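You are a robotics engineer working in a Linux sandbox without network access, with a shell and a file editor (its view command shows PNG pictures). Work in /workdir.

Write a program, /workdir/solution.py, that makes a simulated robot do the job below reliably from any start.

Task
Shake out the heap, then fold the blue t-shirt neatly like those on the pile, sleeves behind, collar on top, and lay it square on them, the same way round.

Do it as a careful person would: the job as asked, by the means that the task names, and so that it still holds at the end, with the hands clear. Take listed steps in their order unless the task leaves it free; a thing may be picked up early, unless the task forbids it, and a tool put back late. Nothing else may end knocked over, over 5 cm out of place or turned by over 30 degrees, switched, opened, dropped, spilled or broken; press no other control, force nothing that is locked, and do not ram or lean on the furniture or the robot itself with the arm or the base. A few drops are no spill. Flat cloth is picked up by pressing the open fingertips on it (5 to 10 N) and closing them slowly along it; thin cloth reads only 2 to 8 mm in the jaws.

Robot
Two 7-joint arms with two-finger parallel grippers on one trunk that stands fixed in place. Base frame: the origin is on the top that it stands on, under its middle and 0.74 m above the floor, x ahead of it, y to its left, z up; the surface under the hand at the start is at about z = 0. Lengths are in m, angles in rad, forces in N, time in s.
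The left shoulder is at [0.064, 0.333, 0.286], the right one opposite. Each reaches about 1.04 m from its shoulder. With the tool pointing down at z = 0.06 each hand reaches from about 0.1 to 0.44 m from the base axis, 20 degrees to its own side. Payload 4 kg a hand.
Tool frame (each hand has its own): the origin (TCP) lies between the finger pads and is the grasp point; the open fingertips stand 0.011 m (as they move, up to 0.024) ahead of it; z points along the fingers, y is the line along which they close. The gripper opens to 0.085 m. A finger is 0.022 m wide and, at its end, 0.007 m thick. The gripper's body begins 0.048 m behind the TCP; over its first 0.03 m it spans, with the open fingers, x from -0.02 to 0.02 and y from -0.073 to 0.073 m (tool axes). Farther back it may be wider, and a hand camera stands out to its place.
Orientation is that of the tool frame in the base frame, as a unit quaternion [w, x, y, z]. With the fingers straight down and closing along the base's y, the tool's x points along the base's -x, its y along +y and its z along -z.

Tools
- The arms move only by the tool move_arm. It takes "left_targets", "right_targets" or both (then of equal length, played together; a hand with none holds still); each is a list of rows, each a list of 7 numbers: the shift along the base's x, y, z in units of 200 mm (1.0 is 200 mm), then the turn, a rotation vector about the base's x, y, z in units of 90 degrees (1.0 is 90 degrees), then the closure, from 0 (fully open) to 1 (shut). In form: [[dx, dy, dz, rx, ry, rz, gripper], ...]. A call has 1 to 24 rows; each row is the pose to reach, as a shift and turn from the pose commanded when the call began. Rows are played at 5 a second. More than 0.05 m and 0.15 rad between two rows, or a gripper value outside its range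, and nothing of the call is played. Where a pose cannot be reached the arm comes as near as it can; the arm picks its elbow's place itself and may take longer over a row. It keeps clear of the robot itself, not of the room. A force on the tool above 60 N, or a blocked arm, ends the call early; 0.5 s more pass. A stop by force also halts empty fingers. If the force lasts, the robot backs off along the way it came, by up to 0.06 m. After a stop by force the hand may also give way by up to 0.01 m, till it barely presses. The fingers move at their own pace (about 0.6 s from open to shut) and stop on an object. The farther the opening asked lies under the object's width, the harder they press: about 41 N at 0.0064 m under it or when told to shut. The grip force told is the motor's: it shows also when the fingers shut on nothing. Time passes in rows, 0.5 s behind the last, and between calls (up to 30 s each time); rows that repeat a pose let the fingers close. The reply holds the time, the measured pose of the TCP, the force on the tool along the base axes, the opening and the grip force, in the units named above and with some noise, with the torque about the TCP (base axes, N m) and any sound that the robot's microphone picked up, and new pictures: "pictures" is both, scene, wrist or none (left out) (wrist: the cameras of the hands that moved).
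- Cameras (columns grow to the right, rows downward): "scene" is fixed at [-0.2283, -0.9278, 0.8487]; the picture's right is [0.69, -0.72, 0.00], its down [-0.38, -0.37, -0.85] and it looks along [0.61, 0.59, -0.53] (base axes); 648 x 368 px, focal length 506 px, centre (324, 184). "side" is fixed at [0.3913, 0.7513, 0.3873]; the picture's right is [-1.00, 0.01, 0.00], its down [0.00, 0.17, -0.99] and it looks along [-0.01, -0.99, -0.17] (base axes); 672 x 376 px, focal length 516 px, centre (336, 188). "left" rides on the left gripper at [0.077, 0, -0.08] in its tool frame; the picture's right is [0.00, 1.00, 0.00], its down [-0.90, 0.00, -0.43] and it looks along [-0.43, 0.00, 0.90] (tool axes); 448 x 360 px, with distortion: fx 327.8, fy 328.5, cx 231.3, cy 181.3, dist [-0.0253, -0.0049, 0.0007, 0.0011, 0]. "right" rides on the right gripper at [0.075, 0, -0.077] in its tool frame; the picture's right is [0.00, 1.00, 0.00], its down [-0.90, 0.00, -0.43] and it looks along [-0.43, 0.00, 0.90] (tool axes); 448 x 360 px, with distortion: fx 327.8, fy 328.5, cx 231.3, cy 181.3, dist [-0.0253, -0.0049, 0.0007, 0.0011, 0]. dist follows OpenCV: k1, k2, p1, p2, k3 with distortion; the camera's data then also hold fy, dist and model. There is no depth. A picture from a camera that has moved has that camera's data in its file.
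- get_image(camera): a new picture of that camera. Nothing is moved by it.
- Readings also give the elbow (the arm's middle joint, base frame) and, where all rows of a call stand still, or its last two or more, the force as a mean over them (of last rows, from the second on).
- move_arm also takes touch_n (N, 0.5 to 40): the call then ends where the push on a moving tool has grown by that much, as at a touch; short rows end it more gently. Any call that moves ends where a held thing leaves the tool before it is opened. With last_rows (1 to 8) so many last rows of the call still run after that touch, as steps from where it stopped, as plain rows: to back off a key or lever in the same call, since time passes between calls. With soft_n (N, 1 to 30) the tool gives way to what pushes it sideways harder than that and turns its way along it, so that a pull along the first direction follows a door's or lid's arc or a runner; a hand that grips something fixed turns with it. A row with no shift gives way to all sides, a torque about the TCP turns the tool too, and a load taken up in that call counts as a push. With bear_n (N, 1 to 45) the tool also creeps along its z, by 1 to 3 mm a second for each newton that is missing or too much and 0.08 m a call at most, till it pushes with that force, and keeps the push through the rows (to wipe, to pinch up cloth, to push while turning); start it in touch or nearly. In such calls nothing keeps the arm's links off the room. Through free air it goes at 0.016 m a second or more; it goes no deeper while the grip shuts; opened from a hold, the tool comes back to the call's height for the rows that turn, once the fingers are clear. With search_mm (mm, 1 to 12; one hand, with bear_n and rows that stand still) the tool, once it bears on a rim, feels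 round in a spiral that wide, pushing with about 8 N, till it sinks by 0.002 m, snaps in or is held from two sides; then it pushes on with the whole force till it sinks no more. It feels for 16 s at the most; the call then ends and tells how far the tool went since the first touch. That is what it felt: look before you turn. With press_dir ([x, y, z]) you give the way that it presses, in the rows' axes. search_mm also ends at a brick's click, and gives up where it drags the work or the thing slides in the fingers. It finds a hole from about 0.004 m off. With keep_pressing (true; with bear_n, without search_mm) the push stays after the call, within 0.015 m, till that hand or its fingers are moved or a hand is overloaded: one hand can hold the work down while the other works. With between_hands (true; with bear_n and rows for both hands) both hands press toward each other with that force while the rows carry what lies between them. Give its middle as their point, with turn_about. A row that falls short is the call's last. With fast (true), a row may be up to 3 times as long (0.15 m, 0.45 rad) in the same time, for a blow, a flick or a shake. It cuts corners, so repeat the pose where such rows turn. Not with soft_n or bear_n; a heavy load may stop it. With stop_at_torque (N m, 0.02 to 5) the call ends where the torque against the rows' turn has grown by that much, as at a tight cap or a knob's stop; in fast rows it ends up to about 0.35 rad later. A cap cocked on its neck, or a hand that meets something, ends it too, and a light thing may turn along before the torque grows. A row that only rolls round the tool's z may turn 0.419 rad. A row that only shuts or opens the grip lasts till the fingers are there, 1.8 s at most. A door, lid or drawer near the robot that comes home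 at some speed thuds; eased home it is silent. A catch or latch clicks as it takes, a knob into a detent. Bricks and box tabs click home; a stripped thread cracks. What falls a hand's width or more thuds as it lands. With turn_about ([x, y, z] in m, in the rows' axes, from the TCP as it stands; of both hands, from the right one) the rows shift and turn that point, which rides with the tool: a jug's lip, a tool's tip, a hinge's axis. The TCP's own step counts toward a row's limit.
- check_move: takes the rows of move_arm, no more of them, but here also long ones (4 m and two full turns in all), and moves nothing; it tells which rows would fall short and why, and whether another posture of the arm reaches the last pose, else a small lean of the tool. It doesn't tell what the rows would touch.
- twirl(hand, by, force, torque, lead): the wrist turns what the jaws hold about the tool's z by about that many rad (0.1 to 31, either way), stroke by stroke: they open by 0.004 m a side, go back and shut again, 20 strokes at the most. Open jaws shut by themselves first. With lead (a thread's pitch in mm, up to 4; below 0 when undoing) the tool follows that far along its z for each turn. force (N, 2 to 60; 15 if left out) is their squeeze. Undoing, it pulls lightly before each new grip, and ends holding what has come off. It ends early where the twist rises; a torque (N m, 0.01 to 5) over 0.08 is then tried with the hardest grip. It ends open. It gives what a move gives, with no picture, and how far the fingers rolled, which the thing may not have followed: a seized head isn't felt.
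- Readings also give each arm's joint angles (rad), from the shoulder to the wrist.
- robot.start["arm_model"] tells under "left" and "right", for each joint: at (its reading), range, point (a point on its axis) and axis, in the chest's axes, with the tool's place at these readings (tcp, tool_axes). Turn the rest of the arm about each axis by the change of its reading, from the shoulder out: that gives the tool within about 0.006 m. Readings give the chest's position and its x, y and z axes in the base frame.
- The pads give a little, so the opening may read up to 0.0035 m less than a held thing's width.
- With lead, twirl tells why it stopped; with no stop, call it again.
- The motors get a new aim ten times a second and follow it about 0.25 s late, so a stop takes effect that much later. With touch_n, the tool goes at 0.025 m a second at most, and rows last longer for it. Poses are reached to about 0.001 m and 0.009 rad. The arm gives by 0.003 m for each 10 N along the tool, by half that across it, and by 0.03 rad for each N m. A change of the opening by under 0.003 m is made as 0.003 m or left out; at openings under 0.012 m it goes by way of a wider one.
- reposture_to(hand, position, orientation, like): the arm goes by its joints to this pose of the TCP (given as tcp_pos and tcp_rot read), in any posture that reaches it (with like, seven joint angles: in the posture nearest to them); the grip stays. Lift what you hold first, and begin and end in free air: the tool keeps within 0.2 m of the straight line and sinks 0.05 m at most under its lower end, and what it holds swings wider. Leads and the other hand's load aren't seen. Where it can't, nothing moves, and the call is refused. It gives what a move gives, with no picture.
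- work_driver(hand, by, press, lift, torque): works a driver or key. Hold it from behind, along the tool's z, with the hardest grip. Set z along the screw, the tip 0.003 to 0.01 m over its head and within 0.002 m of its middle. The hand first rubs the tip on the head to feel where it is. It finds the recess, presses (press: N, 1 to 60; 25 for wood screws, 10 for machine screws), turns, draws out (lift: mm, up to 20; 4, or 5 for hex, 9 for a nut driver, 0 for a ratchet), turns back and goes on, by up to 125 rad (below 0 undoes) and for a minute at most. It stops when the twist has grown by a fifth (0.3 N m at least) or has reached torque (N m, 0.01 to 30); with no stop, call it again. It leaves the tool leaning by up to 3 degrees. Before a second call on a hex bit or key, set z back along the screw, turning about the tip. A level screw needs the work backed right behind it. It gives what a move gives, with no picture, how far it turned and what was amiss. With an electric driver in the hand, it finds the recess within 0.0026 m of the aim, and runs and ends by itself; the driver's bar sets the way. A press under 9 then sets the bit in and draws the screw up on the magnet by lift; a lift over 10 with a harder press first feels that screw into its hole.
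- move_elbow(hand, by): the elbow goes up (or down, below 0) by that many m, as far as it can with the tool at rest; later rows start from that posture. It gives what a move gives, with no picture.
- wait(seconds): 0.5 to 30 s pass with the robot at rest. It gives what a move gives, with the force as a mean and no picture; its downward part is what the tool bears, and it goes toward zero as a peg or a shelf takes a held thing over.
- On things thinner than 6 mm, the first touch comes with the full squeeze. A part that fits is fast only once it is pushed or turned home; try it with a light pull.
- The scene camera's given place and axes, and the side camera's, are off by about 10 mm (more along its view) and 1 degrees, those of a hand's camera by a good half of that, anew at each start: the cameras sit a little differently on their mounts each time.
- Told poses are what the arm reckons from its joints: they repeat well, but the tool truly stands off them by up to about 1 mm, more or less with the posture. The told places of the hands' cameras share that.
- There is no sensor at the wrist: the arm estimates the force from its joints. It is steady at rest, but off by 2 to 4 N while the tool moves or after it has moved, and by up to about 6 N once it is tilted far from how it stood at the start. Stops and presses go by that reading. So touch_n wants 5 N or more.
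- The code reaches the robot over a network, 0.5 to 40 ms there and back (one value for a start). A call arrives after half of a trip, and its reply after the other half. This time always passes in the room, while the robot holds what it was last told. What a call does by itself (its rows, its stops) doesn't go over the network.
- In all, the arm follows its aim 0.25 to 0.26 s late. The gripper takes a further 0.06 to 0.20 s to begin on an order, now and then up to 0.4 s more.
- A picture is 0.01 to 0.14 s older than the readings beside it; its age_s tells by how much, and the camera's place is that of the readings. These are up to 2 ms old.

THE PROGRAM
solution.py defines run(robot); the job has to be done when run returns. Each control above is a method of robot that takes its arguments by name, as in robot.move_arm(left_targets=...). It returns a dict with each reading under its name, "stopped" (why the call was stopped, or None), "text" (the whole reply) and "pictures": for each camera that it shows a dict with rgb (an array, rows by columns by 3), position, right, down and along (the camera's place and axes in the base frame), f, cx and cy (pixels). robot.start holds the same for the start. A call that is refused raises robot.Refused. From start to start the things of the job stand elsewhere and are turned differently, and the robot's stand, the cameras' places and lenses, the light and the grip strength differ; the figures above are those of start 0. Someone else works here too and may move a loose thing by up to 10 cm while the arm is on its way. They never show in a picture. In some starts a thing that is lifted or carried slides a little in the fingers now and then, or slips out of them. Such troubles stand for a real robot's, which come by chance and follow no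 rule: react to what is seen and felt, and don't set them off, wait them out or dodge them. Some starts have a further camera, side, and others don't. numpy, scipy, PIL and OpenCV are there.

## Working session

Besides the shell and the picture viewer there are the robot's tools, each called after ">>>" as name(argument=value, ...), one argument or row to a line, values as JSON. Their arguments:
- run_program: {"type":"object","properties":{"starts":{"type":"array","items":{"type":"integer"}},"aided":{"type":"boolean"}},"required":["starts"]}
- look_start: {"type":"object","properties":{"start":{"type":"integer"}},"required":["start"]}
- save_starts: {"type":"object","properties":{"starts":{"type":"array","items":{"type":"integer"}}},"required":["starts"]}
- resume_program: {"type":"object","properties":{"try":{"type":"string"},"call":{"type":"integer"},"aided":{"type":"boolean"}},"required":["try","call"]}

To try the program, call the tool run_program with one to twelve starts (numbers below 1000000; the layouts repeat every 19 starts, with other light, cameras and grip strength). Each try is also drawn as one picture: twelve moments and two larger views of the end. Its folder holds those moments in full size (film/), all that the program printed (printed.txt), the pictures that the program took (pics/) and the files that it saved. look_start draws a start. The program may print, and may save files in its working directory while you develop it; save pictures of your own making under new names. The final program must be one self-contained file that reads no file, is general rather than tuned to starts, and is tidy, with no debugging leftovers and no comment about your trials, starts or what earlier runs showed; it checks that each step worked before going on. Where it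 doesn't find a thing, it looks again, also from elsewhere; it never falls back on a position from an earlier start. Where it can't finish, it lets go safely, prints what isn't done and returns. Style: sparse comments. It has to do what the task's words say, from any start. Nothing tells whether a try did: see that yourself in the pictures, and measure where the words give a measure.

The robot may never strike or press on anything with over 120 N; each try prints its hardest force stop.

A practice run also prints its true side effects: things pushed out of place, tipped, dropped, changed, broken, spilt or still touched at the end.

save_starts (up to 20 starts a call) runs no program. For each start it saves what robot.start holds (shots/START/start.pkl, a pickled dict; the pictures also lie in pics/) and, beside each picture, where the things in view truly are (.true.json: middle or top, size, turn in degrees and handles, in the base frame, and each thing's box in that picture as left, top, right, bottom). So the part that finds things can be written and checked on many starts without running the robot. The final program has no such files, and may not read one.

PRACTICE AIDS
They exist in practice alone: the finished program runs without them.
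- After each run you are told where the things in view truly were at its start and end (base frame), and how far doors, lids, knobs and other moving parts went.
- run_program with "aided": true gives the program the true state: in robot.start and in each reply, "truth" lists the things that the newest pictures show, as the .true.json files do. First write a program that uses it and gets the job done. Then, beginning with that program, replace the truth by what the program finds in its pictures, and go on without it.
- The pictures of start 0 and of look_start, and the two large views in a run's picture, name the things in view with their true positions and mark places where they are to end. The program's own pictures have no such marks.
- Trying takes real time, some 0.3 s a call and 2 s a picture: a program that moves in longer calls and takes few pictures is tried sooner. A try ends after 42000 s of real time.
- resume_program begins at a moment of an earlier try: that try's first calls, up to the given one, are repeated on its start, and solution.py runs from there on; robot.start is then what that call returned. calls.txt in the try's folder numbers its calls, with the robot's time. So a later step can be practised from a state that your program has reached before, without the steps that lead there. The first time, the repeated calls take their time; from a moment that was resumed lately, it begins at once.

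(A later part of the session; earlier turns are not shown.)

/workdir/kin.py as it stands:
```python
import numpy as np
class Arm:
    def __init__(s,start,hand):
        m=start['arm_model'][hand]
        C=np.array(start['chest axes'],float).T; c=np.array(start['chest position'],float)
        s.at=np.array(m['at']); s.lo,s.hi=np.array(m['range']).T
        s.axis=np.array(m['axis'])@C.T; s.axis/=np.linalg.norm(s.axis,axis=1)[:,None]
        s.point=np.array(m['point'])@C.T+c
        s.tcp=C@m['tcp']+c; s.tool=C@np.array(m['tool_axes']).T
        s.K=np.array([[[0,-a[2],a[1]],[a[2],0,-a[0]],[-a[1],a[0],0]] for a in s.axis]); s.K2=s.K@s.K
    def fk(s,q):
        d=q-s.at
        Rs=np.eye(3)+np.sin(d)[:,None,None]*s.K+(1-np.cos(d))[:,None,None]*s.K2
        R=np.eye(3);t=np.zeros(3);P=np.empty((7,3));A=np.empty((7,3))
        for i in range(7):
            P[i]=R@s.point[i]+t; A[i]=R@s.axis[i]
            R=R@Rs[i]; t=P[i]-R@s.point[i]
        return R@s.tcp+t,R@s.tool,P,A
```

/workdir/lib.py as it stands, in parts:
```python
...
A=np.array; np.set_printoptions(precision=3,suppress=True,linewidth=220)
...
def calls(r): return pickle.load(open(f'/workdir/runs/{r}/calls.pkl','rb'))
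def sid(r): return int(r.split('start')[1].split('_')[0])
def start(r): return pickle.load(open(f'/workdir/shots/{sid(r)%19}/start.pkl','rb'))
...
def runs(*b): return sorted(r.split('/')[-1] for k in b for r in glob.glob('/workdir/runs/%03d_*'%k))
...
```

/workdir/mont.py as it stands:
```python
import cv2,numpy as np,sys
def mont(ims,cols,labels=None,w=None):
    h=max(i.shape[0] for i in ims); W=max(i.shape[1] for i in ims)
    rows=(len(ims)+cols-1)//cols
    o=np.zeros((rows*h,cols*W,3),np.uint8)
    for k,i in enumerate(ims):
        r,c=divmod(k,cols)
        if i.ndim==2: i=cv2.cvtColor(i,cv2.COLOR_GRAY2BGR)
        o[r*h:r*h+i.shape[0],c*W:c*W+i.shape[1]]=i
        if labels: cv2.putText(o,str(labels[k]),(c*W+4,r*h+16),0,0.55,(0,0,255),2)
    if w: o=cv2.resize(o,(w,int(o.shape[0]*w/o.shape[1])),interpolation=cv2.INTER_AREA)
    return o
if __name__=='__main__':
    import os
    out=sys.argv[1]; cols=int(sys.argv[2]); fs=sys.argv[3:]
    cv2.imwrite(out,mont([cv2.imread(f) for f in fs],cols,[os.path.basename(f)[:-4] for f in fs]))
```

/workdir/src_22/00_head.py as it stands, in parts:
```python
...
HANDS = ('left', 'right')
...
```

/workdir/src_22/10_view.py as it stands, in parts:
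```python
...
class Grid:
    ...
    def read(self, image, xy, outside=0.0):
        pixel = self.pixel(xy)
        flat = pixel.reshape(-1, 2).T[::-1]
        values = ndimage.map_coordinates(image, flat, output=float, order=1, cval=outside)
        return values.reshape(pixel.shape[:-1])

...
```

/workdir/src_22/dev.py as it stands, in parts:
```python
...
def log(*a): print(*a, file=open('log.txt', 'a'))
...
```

```bash
cd /workdir && for r in 608 626 609; do echo == $r; awk '/ACTION side1/{f=1} /SEEN/{f=0} f' runs/022_start$r/log.txt | cut -c1-250 | head -12; done
```

```text
== 608
ACTION side1
FRAME [ 0.205 -0.06 ] 29.2
PLAN cpu 0.0 0 ('right', 'left') strain 0.0 cost 0.0
#66 t=137.8 move_arm r20 4.8s/15 | l [0.458 0.169 0.12 ] F[-2  3 -3] w0.0400 q[ 0.6  0.5  0.3  1.8 -0.2  0.8  2.5] | r [0.192 0.021 0.121] F[ 1 -2  1] w0.0405 q[ 1.3  0.4  0.1  2.  -0.1  0.7 -0.6] 
MOVED False
#69 t=139.2 move_arm r3 1.4s/18 | l [0.459 0.168 0.025] F[1 0 7] w0.0405 q[ 0.6  0.7  0.3  1.9 -0.3  0.5  2.6] | r [0.193 0.022 0.025] F[-2 -2 13] w0.0412 q[ 1.3  0.6  0.1  2.1 -0.1  0.4 -0.6] 
#70 t=140.4 move_arm r1 1.2s/42 | l [0.459 0.169 0.026] F[0 2 7] w0.0056 q[ 0.6  0.7  0.3  1.9 -0.3  0.6  2.6] | r [0.193 0.022 0.028] F[ 0 -1 10] w0.0064 q[ 1.3  0.6  0.1  2.1 -0.1  0.4 -0.6] 
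#71 t=142.1 move_arm r5 1.7s/65 | l [0.516 0.075 0.129] F[ 0  4 -1] w0.0041 q[ 0.7  0.7  0.3  1.5 -0.3  1.   2.3] | r [ 0.242 -0.077  0.129] F[ 0 -1  1] w0.0060 q[ 1.1  0.3  0.2  2.2 -0.1  0.7 -0.3] 
#72 t=144.3 move_arm r6 2.2s/112 | l [0.456 0.181 0.035] F[ 0  0 -1] w0.0041 q[ 0.5  0.7  0.3  1.9 -0.3  0.6  2.6] | r [0.183 0.029 0.035] F[ 1 -3  2] w0.0048 q[ 1.3  0.6  0.1  2.1 -0.2  0.5 -0.6] 
#73 t=145.8 move_arm r3 1.5s/49 | l [0.456 0.182 0.036] F[0 0 0] w0.0300 q[ 0.5  0.7  0.3  1.9 -0.3  0.6  2.6] | r [0.183 0.029 0.036] F[ 0 -2  1] w0.0300 q[ 1.3  0.6  0.1  2.1 -0.2  0.5 -0.6] 
#74 t=146.7 move_arm r2 0.9s/23 | l [0.456 0.181 0.117] F[-2  0 -3] w0.0300 q[ 0.6  0.5  0.3  1.9 -0.2  0.8  2.5] | r [0.183 0.029 0.116] F[ 0 -2  0] w0.0300 q[ 1.4  0.4  0.2  2.  -0.1  0.7 -0.6] 
#75 t=151.3 move_arm r20 4.6s/16 | l [0.377 0.369 0.434] F[ 0  1 -3] w0.0000 q[ 0.8 -0.   1.   1.5  0.   1.7  0. ] | r [0.361 0.013 0.451] F[-1 -3 -1] w0.0853 q[ 1.   0.1  0.2  1.3 -0.1  1.4  0.3] 
== 626
ACTION side1
FRAME [0.17  0.008] -31.1
PLAN cpu 0.0 0 ('left', 'right') strain 0.0 cost 0.0
#68 t=138.2 move_arm r16 4.5s/11 | l [0.234 0.059 0.121] F[-1  0  0] w0.0408 q[ 1.5  0.4  0.6  2.2 -0.3  0.7 -0.1] | r [ 0.495 -0.099  0.121] F[ 0  0 -1] w0.0396 q[ 0.4  0.6 -0.1  1.6  0.1  0.9  2. ] 
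MOVED False
#71 t=140.2 move_arm r3 2.0s/32 | l [0.233 0.059 0.025] F[-2  0 12] w0.0405 q[ 1.3  0.6  0.3  2.3 -0.6  0.3  0.2] | r [ 0.496 -0.099  0.025] F[-2  0  8] w0.0399 q[ 0.4  0.8 -0.1  1.7  0.1  0.7  2. ] 
#72 t=141.5 move_arm r1 1.3s/66 | l [0.233 0.058 0.027] F[-1  0 10] w0.0065 q[ 1.3  0.6  0.4  2.3 -0.6  0.4  0.2] | r [ 0.496 -0.098  0.026] F[1 1 6] w0.0044 q[ 0.4  0.8 -0.1  1.7  0.1  0.7  2. ] 
#73 t=143.1 move_arm r5 1.6s/69 | l [ 0.172 -0.033  0.129] F[ 0  1 -1] w0.0060 q[ 1.7  0.5  0.6  2.  -0.4  0.8 -0.3] | r [ 0.442 -0.195  0.129] F[ 1  2 -1] w0.0041 q[ 0.2  0.5 -0.1  1.9  0.1  0.8  2.2] 
#74 t=144.9 move_arm r6 1.8s/66 | l [0.235 0.072 0.035] F[-2  1  1] w0.0048 q[ 1.3  0.6  0.4  2.3 -0.6  0.4  0.2] | r [ 0.504 -0.09   0.035] F[-1 -1 -1] w0.0041 q[ 0.4  0.8 -0.1  1.6  0.1  0.7  2. ] 
#75 t=146.5 move_arm r3 1.6s/48 | l [0.236 0.072 0.036] F[-2  1  0] w0.0296 q[ 1.3  0.6  0.4  2.3 -0.6  0.4  0.2] | r [ 0.505 -0.091  0.036] F[ 0 -1 -1] w0.0299 q[ 0.4  0.8 -0.1  1.6  0.1  0.7  2. ] 
#76 t=147.6 move_arm r2 1.1s/28 | l [0.235 0.072 0.116] F[-2  1 -2] w0.0296 q[ 1.5  0.4  0.6  2.2 -0.4  0.6 -0. ] | r [ 0.504 -0.09   0.117] F[-1  0 -2] w0.0299 q[ 0.4  0.7 -0.1  1.6  0.1  0.9  2. ] 
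#77 t=149.8 move_arm r8 2.2s/7 | l [0.085 0.112 0.434] F[-1  1 -1] w0.0000 q[ 2.  -0.3  0.4  1.7  0.1  1.7 -0.2] | r [ 0.358 -0.105  0.451] F[-1  1 -1] w0.0852 q[ 0.3  0.3 -0.2  1.1 -0.2  1.9  2.1] 
== 609
ACTION side1
FRAME [ 0.338 -0.144] 105.5
PLAN cpu 0.2 0 ('right', 'left') strain 0.0 cost 0.5
#60 t=121.7 move_arm r17 4.9s/15 | l [0.177 0.154 0.122] F[0 0 1] w0.0408 q[ 1.3  0.2  0.3  2.4 -0.   0.7  0.3] | r [ 0.258 -0.137  0.122] F[0 0 0] w0.0401 q[ 0.8  0.2  0.1  2.3 -0.   0.6 -2. ] 
MOVED False
#63 t=123.8 move_arm r3 2.1s/44 | l [0.177 0.153 0.025] F[1 1 9] w0.0435 q[ 1.2  0.6  0.2  2.5 -0.2  0.3  0.4] | r [ 0.258 -0.136  0.025] F[ 0 -1  9] w0.0411 q[ 0.8  0.6  0.   2.4 -0.1  0.2 -2. ] 
#64 t=125.0 move_arm r1 1.2s/58 | l [0.176 0.152 0.027] F[-2  0 10] w0.0054 q[ 1.2  0.5  0.2  2.5 -0.2  0.3  0.4] | r [ 0.259 -0.135  0.027] F[ 2  1 11] w0.0061 q[ 0.8  0.5  0.   2.4 -0.1  0.2 -2. ] 
#65 t=126.6 move_arm r5 1.6s/68 | l [0.281 0.189 0.129] F[0 0 1] w0.0037 q[ 0.8  0.2  0.3  2.3 -0.1  0.7  0.8] | r [ 0.364 -0.111  0.129] F[-1 -2 -1] w0.0051 q[ 0.7  0.4  0.1  2.  -0.   0.7 -1.9] 
#66 t=128.3 move_arm r6 1.7s/79 | l [0.166 0.153 0.035] F[0 0 2] w0.0037 q[ 1.1  0.5  0.1  2.5 -0.2  0.3  0.5] | r [ 0.247 -0.144  0.035] F[0 0 0] w0.0051 q[ 0.8  0.5  0.   2.4 -0.1  0.2 -2. ] 
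#67 t=129.8 move_arm r3 1.5s/63 | l [0.165 0.154 0.038] F[-1  0  0] w0.0296 q[ 1.2  0.5  0.2  2.5 -0.3  0.3  0.6] | r [ 0.247 -0.143  0.036] F[-1  0 -1] w0.0303 q[ 0.8  0.5  0.   2.4 -0.1  0.2 -2. ] 
#68 t=130.8 move_arm r2 1.0s/23 | l [0.165 0.154 0.117] F[-1  1  0] w0.0296 q[ 1.3  0.2  0.3  2.4 -0.1  0.6  0.4] | r [ 0.247 -0.144  0.116] F[0 0 0] w0.0303 q[ 0.9  0.2  0.1  2.4 -0.1  0.5 -2. ] 
#69 t=133.0 move_arm r8 2.2s/7 | l [0.035 0.104 0.433] F[0 2 0] w0.0000 q[ 1.6  0.  -0.1  1.5  0.   1.9  0. ] | r [ 0.304 -0.023  0.45 ] F[-1  1 -2] w0.0853 q[ 1.   0.2  0.1  1.1  0.1  1.8 -2.2] 
```

```bash
cd /workdir && cat > t56.py <<'EOF'
from lib import *
S=start('x_start0'); print(A(S['arm_model']['right']['range']).T)
for r in runs(15,22):
    C=calls(r); q=A([[c[2][h+'_joint angles'][2] for h in HANDS] for c in C]); m=np.abs(q).max(1)
    print(r,sid(r)%19,len(C),'rep',sum(c[0]=='reposture_to' for c in C),'>1.0',(m>1).sum(),'>1.3',(m>1.3).sum(),'>1.6',(m>1.6).sum(),'max %.1f'%m.max(), 'refused',open(f'runs/{r}/log.txt').read().count('REFUSED'),'short',open(f'runs/{r}/log.txt').read().count('out of reach'))
EOF
python3 t56.py; cat fake.py dry.sh
```

```text
[[-3.054 -2.199 -3.054  0.035 -3.054 -2.042 -3.054]
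 [ 3.054  2.199  3.054  2.531  3.054  2.042  3.054]]
015_start589 0 66 rep 4 >1.0 0 >1.3 0 >1.6 0 max 0.9 refused 0 short 0
015_start590 1 74 rep 9 >1.0 1 >1.3 0 >1.6 0 max 1.0 refused 1 short 4
015_start592 3 72 rep 6 >1.0 1 >1.3 0 >1.6 0 max 1.1 refused 0 short 0
015_start593 4 62 rep 1 >1.0 1 >1.3 0 >1.6 0 max 1.3 refused 0 short 0
015_start596 7 89 rep 7 >1.0 1 >1.3 0 >1.6 0 max 1.1 refused 0 short 0
015_start597 8 76 rep 10 >1.0 3 >1.3 1 >1.6 0 max 1.5 refused 0 short 0
015_start598 9 66 rep 5 >1.0 2 >1.3 0 >1.6 0 max 1.2 refused 0 short 0
015_start601 12 74 rep 5 >1.0 3 >1.3 1 >1.6 0 max 1.5 refused 0 short 0
015_start604 15 70 rep 7 >1.0 2 >1.3 1 >1.6 0 max 1.6 refused 0 short 0
015_start605 16 65 rep 3 >1.0 0 >1.3 0 >1.6 0 max 0.8 refused 0 short 0
015_start606 17 137 rep 19 >1.0 0 >1.3 0 >1.6 0 max 0.8 refused 0 short 4
015_start607 18 84 rep 10 >1.0 2 >1.3 0 >1.6 0 max 1.1 refused 0 short 0
022_start608 0 67 rep 5 >1.0 0 >1.3 0 >1.6 0 max 1.0 refused 0 short 0
022_start609 1 125 rep 6 >1.0 2 >1.3 2 >1.6 1 max 1.7 refused 0 short 0
022_start610 2 67 rep 4 >1.0 0 >1.3 0 >1.6 0 max 0.8 refused 0 short 0
022_start611 3 72 rep 5 >1.0 0 >1.3 0 >1.6 0 max 1.0 refused 0 short 0
022_start612 4 126 rep 10 >1.0 6 >1.3 0 >1.6 0 max 1.2 refused 0 short 0
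022_start614 6 227 rep 82 >1.0 76 >1.3 65 >1.6 64 max 2.7 refused 40 short 7
022_start615 7 74 rep 8 >1.0 3 >1.3 0 >1.6 0 max 1.1 refused 0 short 0
022_start617 9 65 rep 3 >1.0 1 >1.3 0 >1.6 0 max 1.1 refused 0 short 0
022_start620 12 71 rep 6 >1.0 0 >1.3 0 >1.6 0 max 0.8 refused 0 short 0
022_start623 15 73 rep 6 >1.0 0 >1.3 0 >1.6 0 max 0.9 refused 0 short 0
022_start626 18 77 rep 11 >1.0 3 >1.3 1 >1.6 0 max 1.3 refused 0 short 0
022_start633 6 183 rep 40 >1.0 14 >1.3 8 >1.6 7 max 2.7 refused 0 short 0
import sys,os,pickle,glob,json,time,numpy as np
from scipy.spatial.transform import Rotation as Rot
from kin import Arm
class Refused(Exception): pass
class Fake:
    Refused=Refused
    def __init__(s,sid):
        s.start=pickle.load(open(f'/workdir/shots/{sid%19}/start.pkl','rb')); s.t=0
        s.wall=pickle.load(open('/workdir/walls.pkl','rb'))[sid%19]
        s.start['truth']=[t for f in glob.glob(f'/workdir/shots/{sid%19}/pics/*.true.json') for j in [json.load(open(f))] for t in (j if isinstance(j,list) else j['things'])]
        s.arm={h:Arm(s.start,h) for h in('left','right')}
        s.q={h:np.array(s.start[h+'_joint angles']) for h in s.arm}
        s.cmd={h:s.arm[h].fk(s.q[h])[:2] for h in s.arm}; s.n=0; s.msg={}
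    def ik(s,h,P,R,it=3):
        a=s.arm[h];q=s.q[h]
        for _ in range(it):
            p,r,pts,ax=a.fk(q)
            J=np.vstack([np.cross(ax,p-pts).T,ax.T]); e=np.r_[P-p,Rot.from_matrix(R@r.T).as_rotvec()]
            q=q+J.T@np.linalg.solve(J@J.T+1e-3*np.eye(6),e)
        s.q[h]=q
    def reply(s):
        r=dict(stopped=None,text='',time_s=s.t,pictures={})
        for h in s.arm:
            p,R,P,A=s.arm[h].fk(s.q[h]);x,y,z,w=Rot.from_matrix(R).as_quat()
            r.update({h+'_tcp_pos':np.round(p,4).tolist(),h+'_tcp_rot':[w,x,y,z],h+'_contact_force':[0,0,0],h+'_grip_width':.005,h+'_joint angles':s.q[h].round(2).tolist(),h+'_elbow':P[3]})
        return r
    def move_arm(s,left_targets=None,right_targets=None,fast=False,**kw):
        T={h:np.array(t) for h,t in(('left',left_targets),('right',right_targets)) if t}
        n=len(next(iter(T.values()))); assert n<=24; s.n+=1
        base=dict(s.cmd)
        for i in range(n):
            for h,t in T.items():
                P=base[h][0]+t[i,:3]*.2; R=Rot.from_rotvec(t[i,3:6]*np.pi/2).as_matrix()@base[h][1]
                k=3 if fast else 1
                assert np.linalg.norm(P-s.cmd[h][0])<=.05*k+1e-6,('step',s.n,i)
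                assert np.linalg.norm(Rot.from_matrix(R@s.cmd[h][1].T).as_rotvec())<=.15*k+1e-6,('turn',s.n,i)
                s.cmd[h]=P,R; s.ik(h,P,R)
                a=s.arm[h]; over=np.maximum(s.q[h]-a.hi,a.lo-s.q[h])
                if over.max()>0: key=h[0]+'j%d'%(over.argmax()+1); s.msg[key]=max(s.msg.get(key,(0,)),(round(float(over.max()),2),s.n))
                d=s.wall[1]-a.fk(s.q[h])[2][3,:2]@s.wall[0]
                if d<.11: key=h[0]+'wall'; s.msg[key]=min(s.msg.get(key,(1,)),(round(float(d),3),s.n))
            S=[s.spheres(h) for h in s.arm]; RD=s.g['RADII']; G=(np.linalg.norm(S[0][:,None]-S[1],axis=-1)-RD-RD[:,None])[:9,:9].min()
            s.msg['gap']=min(s.msg.get('gap',(1,)),(round(float(G),3),s.n))
        s.t+=n*.2+.5
        return s.reply()
    def spheres(s,h):
        p,R,P,Ax=s.arm[h].fk(s.q[h]); sh=np.array([*P[0,:2],P[1,2]]); el,wr=P[3],P[5]
        return np.vstack([[el+k*(sh-el) for k in(.55,.25)],[el+k*(wr-el) for k in(0,.33,.66,1)],p+s.g['HAND_SPHERES'][:,:3]@R.T])
    def move_elbow(s,hand,by):
        a=s.arm[hand]; s.n+=1; s.t+=1.5
        for _ in range(40):
            p,r,pts,ax=a.fk(s.q[hand]); J=np.vstack([np.cross(ax,p-pts).T,ax.T]); nv=np.linalg.svd(J)[2][-1]
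            g=(np.cross(ax,pts[3]-pts)[:3,2]@nv[:3]); s.q[hand]=s.q[hand]+nv*np.clip(g*5,-.05,.05); s.ik(hand,*s.cmd[hand],1)
        return s.reply()
    def reposture_to(s,hand,position,orientation,like):
        s.q[hand]=np.array(like,float); w,x,y,z=orientation; R=Rot.from_quat([x,y,z,w]).as_matrix()
        s.ik(hand,np.array(position),R,30); s.cmd[hand]=np.array(position),R; s.t+=2; s.n+=1; s.msg['rep']=s.msg.get('rep',0)+1
        return s.reply()
    def setup(s,g):
        s.g=g; F=g['Frame']; T=s.start['truth']; u=g['unit']
        s.tex=pickle.load(open('/workdir/tex.pkl','rb'))
        m=s.tex['s2'][1]; m[:,:100]=False; m[:470,:148]=False
        p=max([t for t in T if t['name']=='folded blue t-shirt'] or [dict(centre=[-.14,-.38,.03],yaw=-90)],key=lambda t:t['centre'][2]); s.pile=F(np.array(p['centre'][:2]),u((p['yaw']+90)*np.pi/180))
        t=[t for t in T if t['name']=='blue t-shirt'][0]; C=np.array(t['own_corners'])[:,:2]; ax=g['direction'](np.array(t['neck'][:2])-C[:2].mean(0))
        s.state=('heap',F(np.array(t['centre'][:2]),ax))
        s.mount={}
        for h in s.arm:
            pic=s.start['pictures'][h]; p,R=s.cmd[h]; s.mount[h]=(R.T@(np.array(pic['position'])-p),np.array([pic[k] for k in('right','down','along')])@R)
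        J=g['Job']
        def after(name,f):
            old=getattr(J,name)
            def new(job,*a,**k):
                f(job,*a,**k); return old(job,*a,**k)
            setattr(J,name,new)
        def laid(job,plan):
            mid=plan.paths[:,:,:2].mean(0); ax=g['direction'](mid[12]-mid[9])
            s.state=('s1',F(mid[12],ax).moved(0,-.27)) if g['DEV']['action'].startswith('s1') else ('s2',F(mid[12],-ax).moved(0,-.047))
        after('shake',laid)
        def carried(job,plan,frames,**k):
            a=g['DEV']['action']
            if a.startswith('side'): s.state=(a[:5],s.state[1])
            if a.startswith('end'): s.state=('end',s.pile)
        after('carry',carried)
    def get_image(s,camera):
        import cv2
        s.n+=1; pic=dict(s.start['pictures'][camera]); g=s.g
        if camera in s.arm:
            p,R=s.cmd[camera]; o,A=s.mount[camera]; pic['position']=p+R@o; pic['right'],pic['down'],pic['along']=A@R.T
            v=g['View'](pic); rays=v.rays(np.indices((360,448))[::-1].transpose(1,2,0))
            hit=lambda z:(v.position+rays*((z-v.position[2])/np.minimum(rays[...,2:],-1e-3)))[...,:2]
            d=hit(0)@s.wall[0]-s.wall[1]
            im=np.where((np.abs(d)<.003)[...,None],60,np.where((d>0)[...,None],150,np.array([125,116,95]))).astype('u1')
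            for name,F in sorted([('pile',s.pile),s.state],key=lambda e:s.tex[e[0]][2]):
                t,m,z=s.tex[name]; q=((F.local(hit(z))+(.3,.2))*1000).astype('f4')
                im=np.where(cv2.remap(m.astype('u1'),q,None,cv2.INTER_NEAREST)[...,None]>0,cv2.remap(t,q,None,cv2.INTER_LINEAR),im)
            pic['rgb']=im
        return dict(pictures={camera:pic})
    def wait(s,seconds): s.t+=seconds; return s.reply()
if __name__=='__main__':
    src=open('/workdir/solution.py').read()
    for sid in map(int,sys.argv[1:]):
        d=f'/tmp/dry/{sid}'; os.makedirs(d,exist_ok=True); os.chdir(d); open('log.txt','w')
        os.environ['SID']=str(sid); g={'__name__':'__main__'}; exec(compile(src,'/workdir/solution.py','exec'),g); f=Fake(sid); f.setup(g); t=time.time()
        try: g['run'](f)
        except Exception as e:
            import traceback; print(traceback.format_exc()[-600:])
        print(sid,sid%19,'sim %.0f s cpu %.0f'%(f.t,time.time()-t),f.msg,[l.split('strain')[1].split()[0] for l in open('log.txt') if l.startswith('PLAN')],flush=True)
sh mk.sh $X; export OMP_NUM_THREADS=1 OPENBLAS_NUM_THREADS=1
(python3 fake.py 0 1 2 3 4 5 6 7 8 9 > /tmp/a.txt 2>&1 &  python3 fake.py 10 11 12 13 14 15 16 17 18 > /tmp/b.txt 2>&1; wait); cat /tmp/a.txt /tmp/b.txt | grep -v 'it is larger' | cut -c1-200
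```

```bash
cd /workdir; wc -l src/*; cat src/00_head.py src/10_view.py
```

```text
   66 src/00_head.py
  132 src/10_view.py
  202 src/15_cloth.py
  486 src/20_arms.py
   85 src/30_eye.py
  166 src/40_tracks.py
  468 src/50_job.py
   31 src/dev.py
   52 src/wrap.py
 1688 total
"""Shake out a heaped t-shirt, fold it and lay it on the pile."""
import contextlib
import itertools
from dataclasses import dataclass

import cv2
import numpy as np
from scipy import ndimage, optimize
from scipy.spatial.transform import Rotation

HANDS = ('left', 'right')
DEG = np.pi / 180


class GiveUp(Exception):
    """The job cannot be finished."""


class Blocked(Exception):
    """A move cannot be planned, or was stopped on its way."""


class Mishap(Exception):
    """The shirt is no longer as the work needs it."""


    """A step was not begun, and can be tried after a new look."""


def other(hand):
    return HANDS[1 - HANDS.index(hand)]


def unit(angle):
    return np.stack([np.cos(angle), np.sin(angle)], -1)


def across(v):
    return np.stack([-v[..., 1], v[..., 0]], -1)


def bearing(v):
    return np.arctan2(v[..., 1], v[..., 0])


def wrap(angle):
    return (angle + np.pi) % (2 * np.pi) - np.pi


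def length(v):
    return np.linalg.norm(v, axis=-1)


def direction(v):
    return v / np.maximum(length(v), 1e-9)[..., None]


def dot(a, b):
    return (a * b).sum(-1)


def at_height(xy, z):
    xy = np.asarray(xy, float)
    return np.concatenate([xy, np.broadcast_to(z, xy.shape[:-1])[..., None]], -1)


# ---------------------------------------------------------------- pictures

class Grid:
    """A raster over the table: columns along x, rows along y."""

    def __init__(self, low, high, cell):
        self.low, self.cell = np.asarray(low, float), cell
        self.shape = tuple(np.ceil((np.asarray(high) - low) / cell).astype(int)[::-1])
        rows, columns = np.indices(self.shape)
        self.xy = self.low + cell * np.stack([columns, rows], -1)

    @classmethod
    def around(cls, centre, radius, cell):
        return cls(np.asarray(centre) - radius, np.asarray(centre) + radius, cell)

    def pixel(self, xy):
        return (np.asarray(xy) - self.low) / self.cell

    def place(self, pixel):
        return self.low + self.cell * np.asarray(pixel, float)

    def read(self, image, xy, outside=0.0):
        pixel = self.pixel(xy)
        flat = pixel.reshape(-1, 2).T[::-1]
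        values = ndimage.map_coordinates(image, flat, output=float, order=1, cval=outside)
        return values.reshape(pixel.shape[:-1])

    def fill(self, *polygons):
        image = np.zeros(self.shape, np.uint8)
        for polygon in polygons:
            cv2.fillPoly(image, [np.round(self.pixel(polygon) * 8).astype(np.int32)], 1, shift=3)
        return image > 0

    def distance(self, mask):
        """Signed distance to the mask in metres, negative inside it."""
        outer, inner = (cv2.distanceTransform(m.astype(np.uint8), cv2.DIST_L2, 5) for m in (~mask, mask))
        return np.clip((outer - inner + np.where(mask, 0.5, -0.5)) * self.cell, -1, 1)


class View:
    """A picture with its camera."""

    def __init__(self, picture):
        self.rgb = np.asarray(picture['rgb'])
        self.told = (np.array(picture['position'], float),
                     np.array([picture[k] for k in ('right', 'down', 'along')], float))
        self.position, self.axes = self.told
        self.focal = np.array([picture['f'], picture.get('fy', picture['f'])])
        self.centre = np.array([picture['cx'], picture['cy']])
        self.dist = np.array(picture.get('dist', np.zeros(5)), float)
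        self.clear = np.ones(self.rgb.shape[:2], np.uint8)

    def correct(self, mount):
        """Apply a shift and turn of the camera on its mount."""
        position, axes = self.told
        self.position = position + mount[:3] @ axes
        self.axes = Rotation.from_rotvec(mount[3:6]).as_matrix() @ axes
        return self

    def project(self, points):
        local = (points - self.position) @ self.axes.T
        depth = np.maximum(local[..., 2], 1e-3)
        x, y = np.clip(local[..., 0] / depth, -1.5, 1.5), np.clip(local[..., 1] / depth, -1.5, 1.5)
        k1, k2, p1, p2, k3 = self.dist
        r2 = x * x + y * y
        scale = 1 + r2 * (k1 + r2 * (k2 + r2 * k3))
        bent = np.stack([x * scale + 2 * p1 * x * y + p2 * (r2 + 2 * x * x),
                         y * scale + p1 * (r2 + 2 * y * y) + 2 * p2 * x * y], -1)
        return np.where(local[..., 2:] > 0.01, bent * self.focal + self.centre, -1e3)

    def rays(self, pixels):
        flat = ((np.asarray(pixels, float) - self.centre) / self.focal).reshape(-1, 1, 2)
        ideal = cv2.undistortPoints(flat, np.eye(3), self.dist).reshape(np.shape(pixels))
        return direction(at_height(ideal, 1.0) @ self.axes)

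    def hide_fingers(self):
        """Mask the dark fingers that reach in from the lower edge."""
        rgb = cv2.GaussianBlur(self.rgb, (0, 0), 1).astype(float)
        level = np.percentile(rgb.max(-1), 75)
        dark = (rgb.max(-1) < 0.5 * level) & (rgb[..., 2] - rgb[..., 0] < 0.25 * rgb[..., 2] + 3)
        height, width = dark.shape
        dark[:int(0.55 * height)] = False
        for half in (slice(0, width // 2), slice(width // 2, width)):
            labels, _ = ndimage.label(cv2.morphologyEx(dark[:, half].astype(np.uint8), cv2.MORPH_OPEN,
                                                       np.ones((5, 5))))
            finger = np.isin(labels, labels[-1][labels[-1] > 0])
            if finger.any():
                hull = cv2.convexHull(np.argwhere(finger)[:, ::-1] + [half.start, 0])
                cv2.fillPoly(self.clear, [hull], 0)
        self.clear = cv2.erode(self.clear, np.ones((13, 13)))
        return self

    def hide_spheres(self, centres, radii):
        rays, offsets = self.rays(np.indices(self.clear.shape[::-1]).T), centres - self.position
        cosines = np.sqrt(np.maximum(1 - (radii / length(offsets)) ** 2, 0))
        self.clear[(rays @ direction(offsets).T > cosines).any(-1)] = 0
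        return self

    def from_above(self, grid, z=0.0):
        """The picture laid on the plane at height z, and where it is valid."""
        pixels = self.project(at_height(grid.xy, z)).astype(np.float32)
        image = cv2.remap(self.rgb, pixels, None, cv2.INTER_CUBIC, borderMode=cv2.BORDER_REPLICATE)
        return image.astype(np.float32), cv2.remap(self.clear, pixels, None, cv2.INTER_NEAREST) > 0


def blueness(rgb):
    return (0.5 * (rgb[..., 1] + rgb[..., 2]) - rgb[..., 0]) / (rgb.max(-1) + 12.0)


def find_wall(views, bases):
    """The wall as (normal, offset): the longest dark line in the table's plane."""
    grid = Grid((-0.5, -1.0), (1.1, 1.0), 0.003)
    angles = np.arange(0, 360, 0.5) * DEG
    votes = np.zeros((len(angles), 400))
    for view in views:
        image, valid = view.from_above(grid)
        shade = np.log(image.mean(-1) + 5)
        depth = cv2.morphologyEx(cv2.GaussianBlur(shade, (0, 0), 0.7), cv2.MORPH_BLACKHAT, np.ones((7, 7)))
        usable = cv2.erode((valid & (blueness(image) < 0.15)).astype(np.uint8), np.ones((7, 7))) > 0
        line = usable & (depth > 0.06)
        weights, points = np.minimum(depth[line], 0.3), grid.xy[line]
        for k, normal in enumerate(unit(angles)):
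            bins = np.clip(np.round(points @ normal / grid.cell).astype(int), 0, 399)
            votes[k] += np.bincount(bins, weights, 400)
    votes[:, [0, -1]] = 0
    votes = ndimage.gaussian_filter1d(votes, 2, axis=1)
    offsets = np.arange(400) * grid.cell
    votes[offsets < (unit(angles) @ bases.T).max(1, keepdims=True) + 0.06] = 0
    k, j = np.unravel_index(votes.argmax(), votes.shape)
    return (unit(angles[k]), offsets[j]) if votes[k, j] > 5 else None
```

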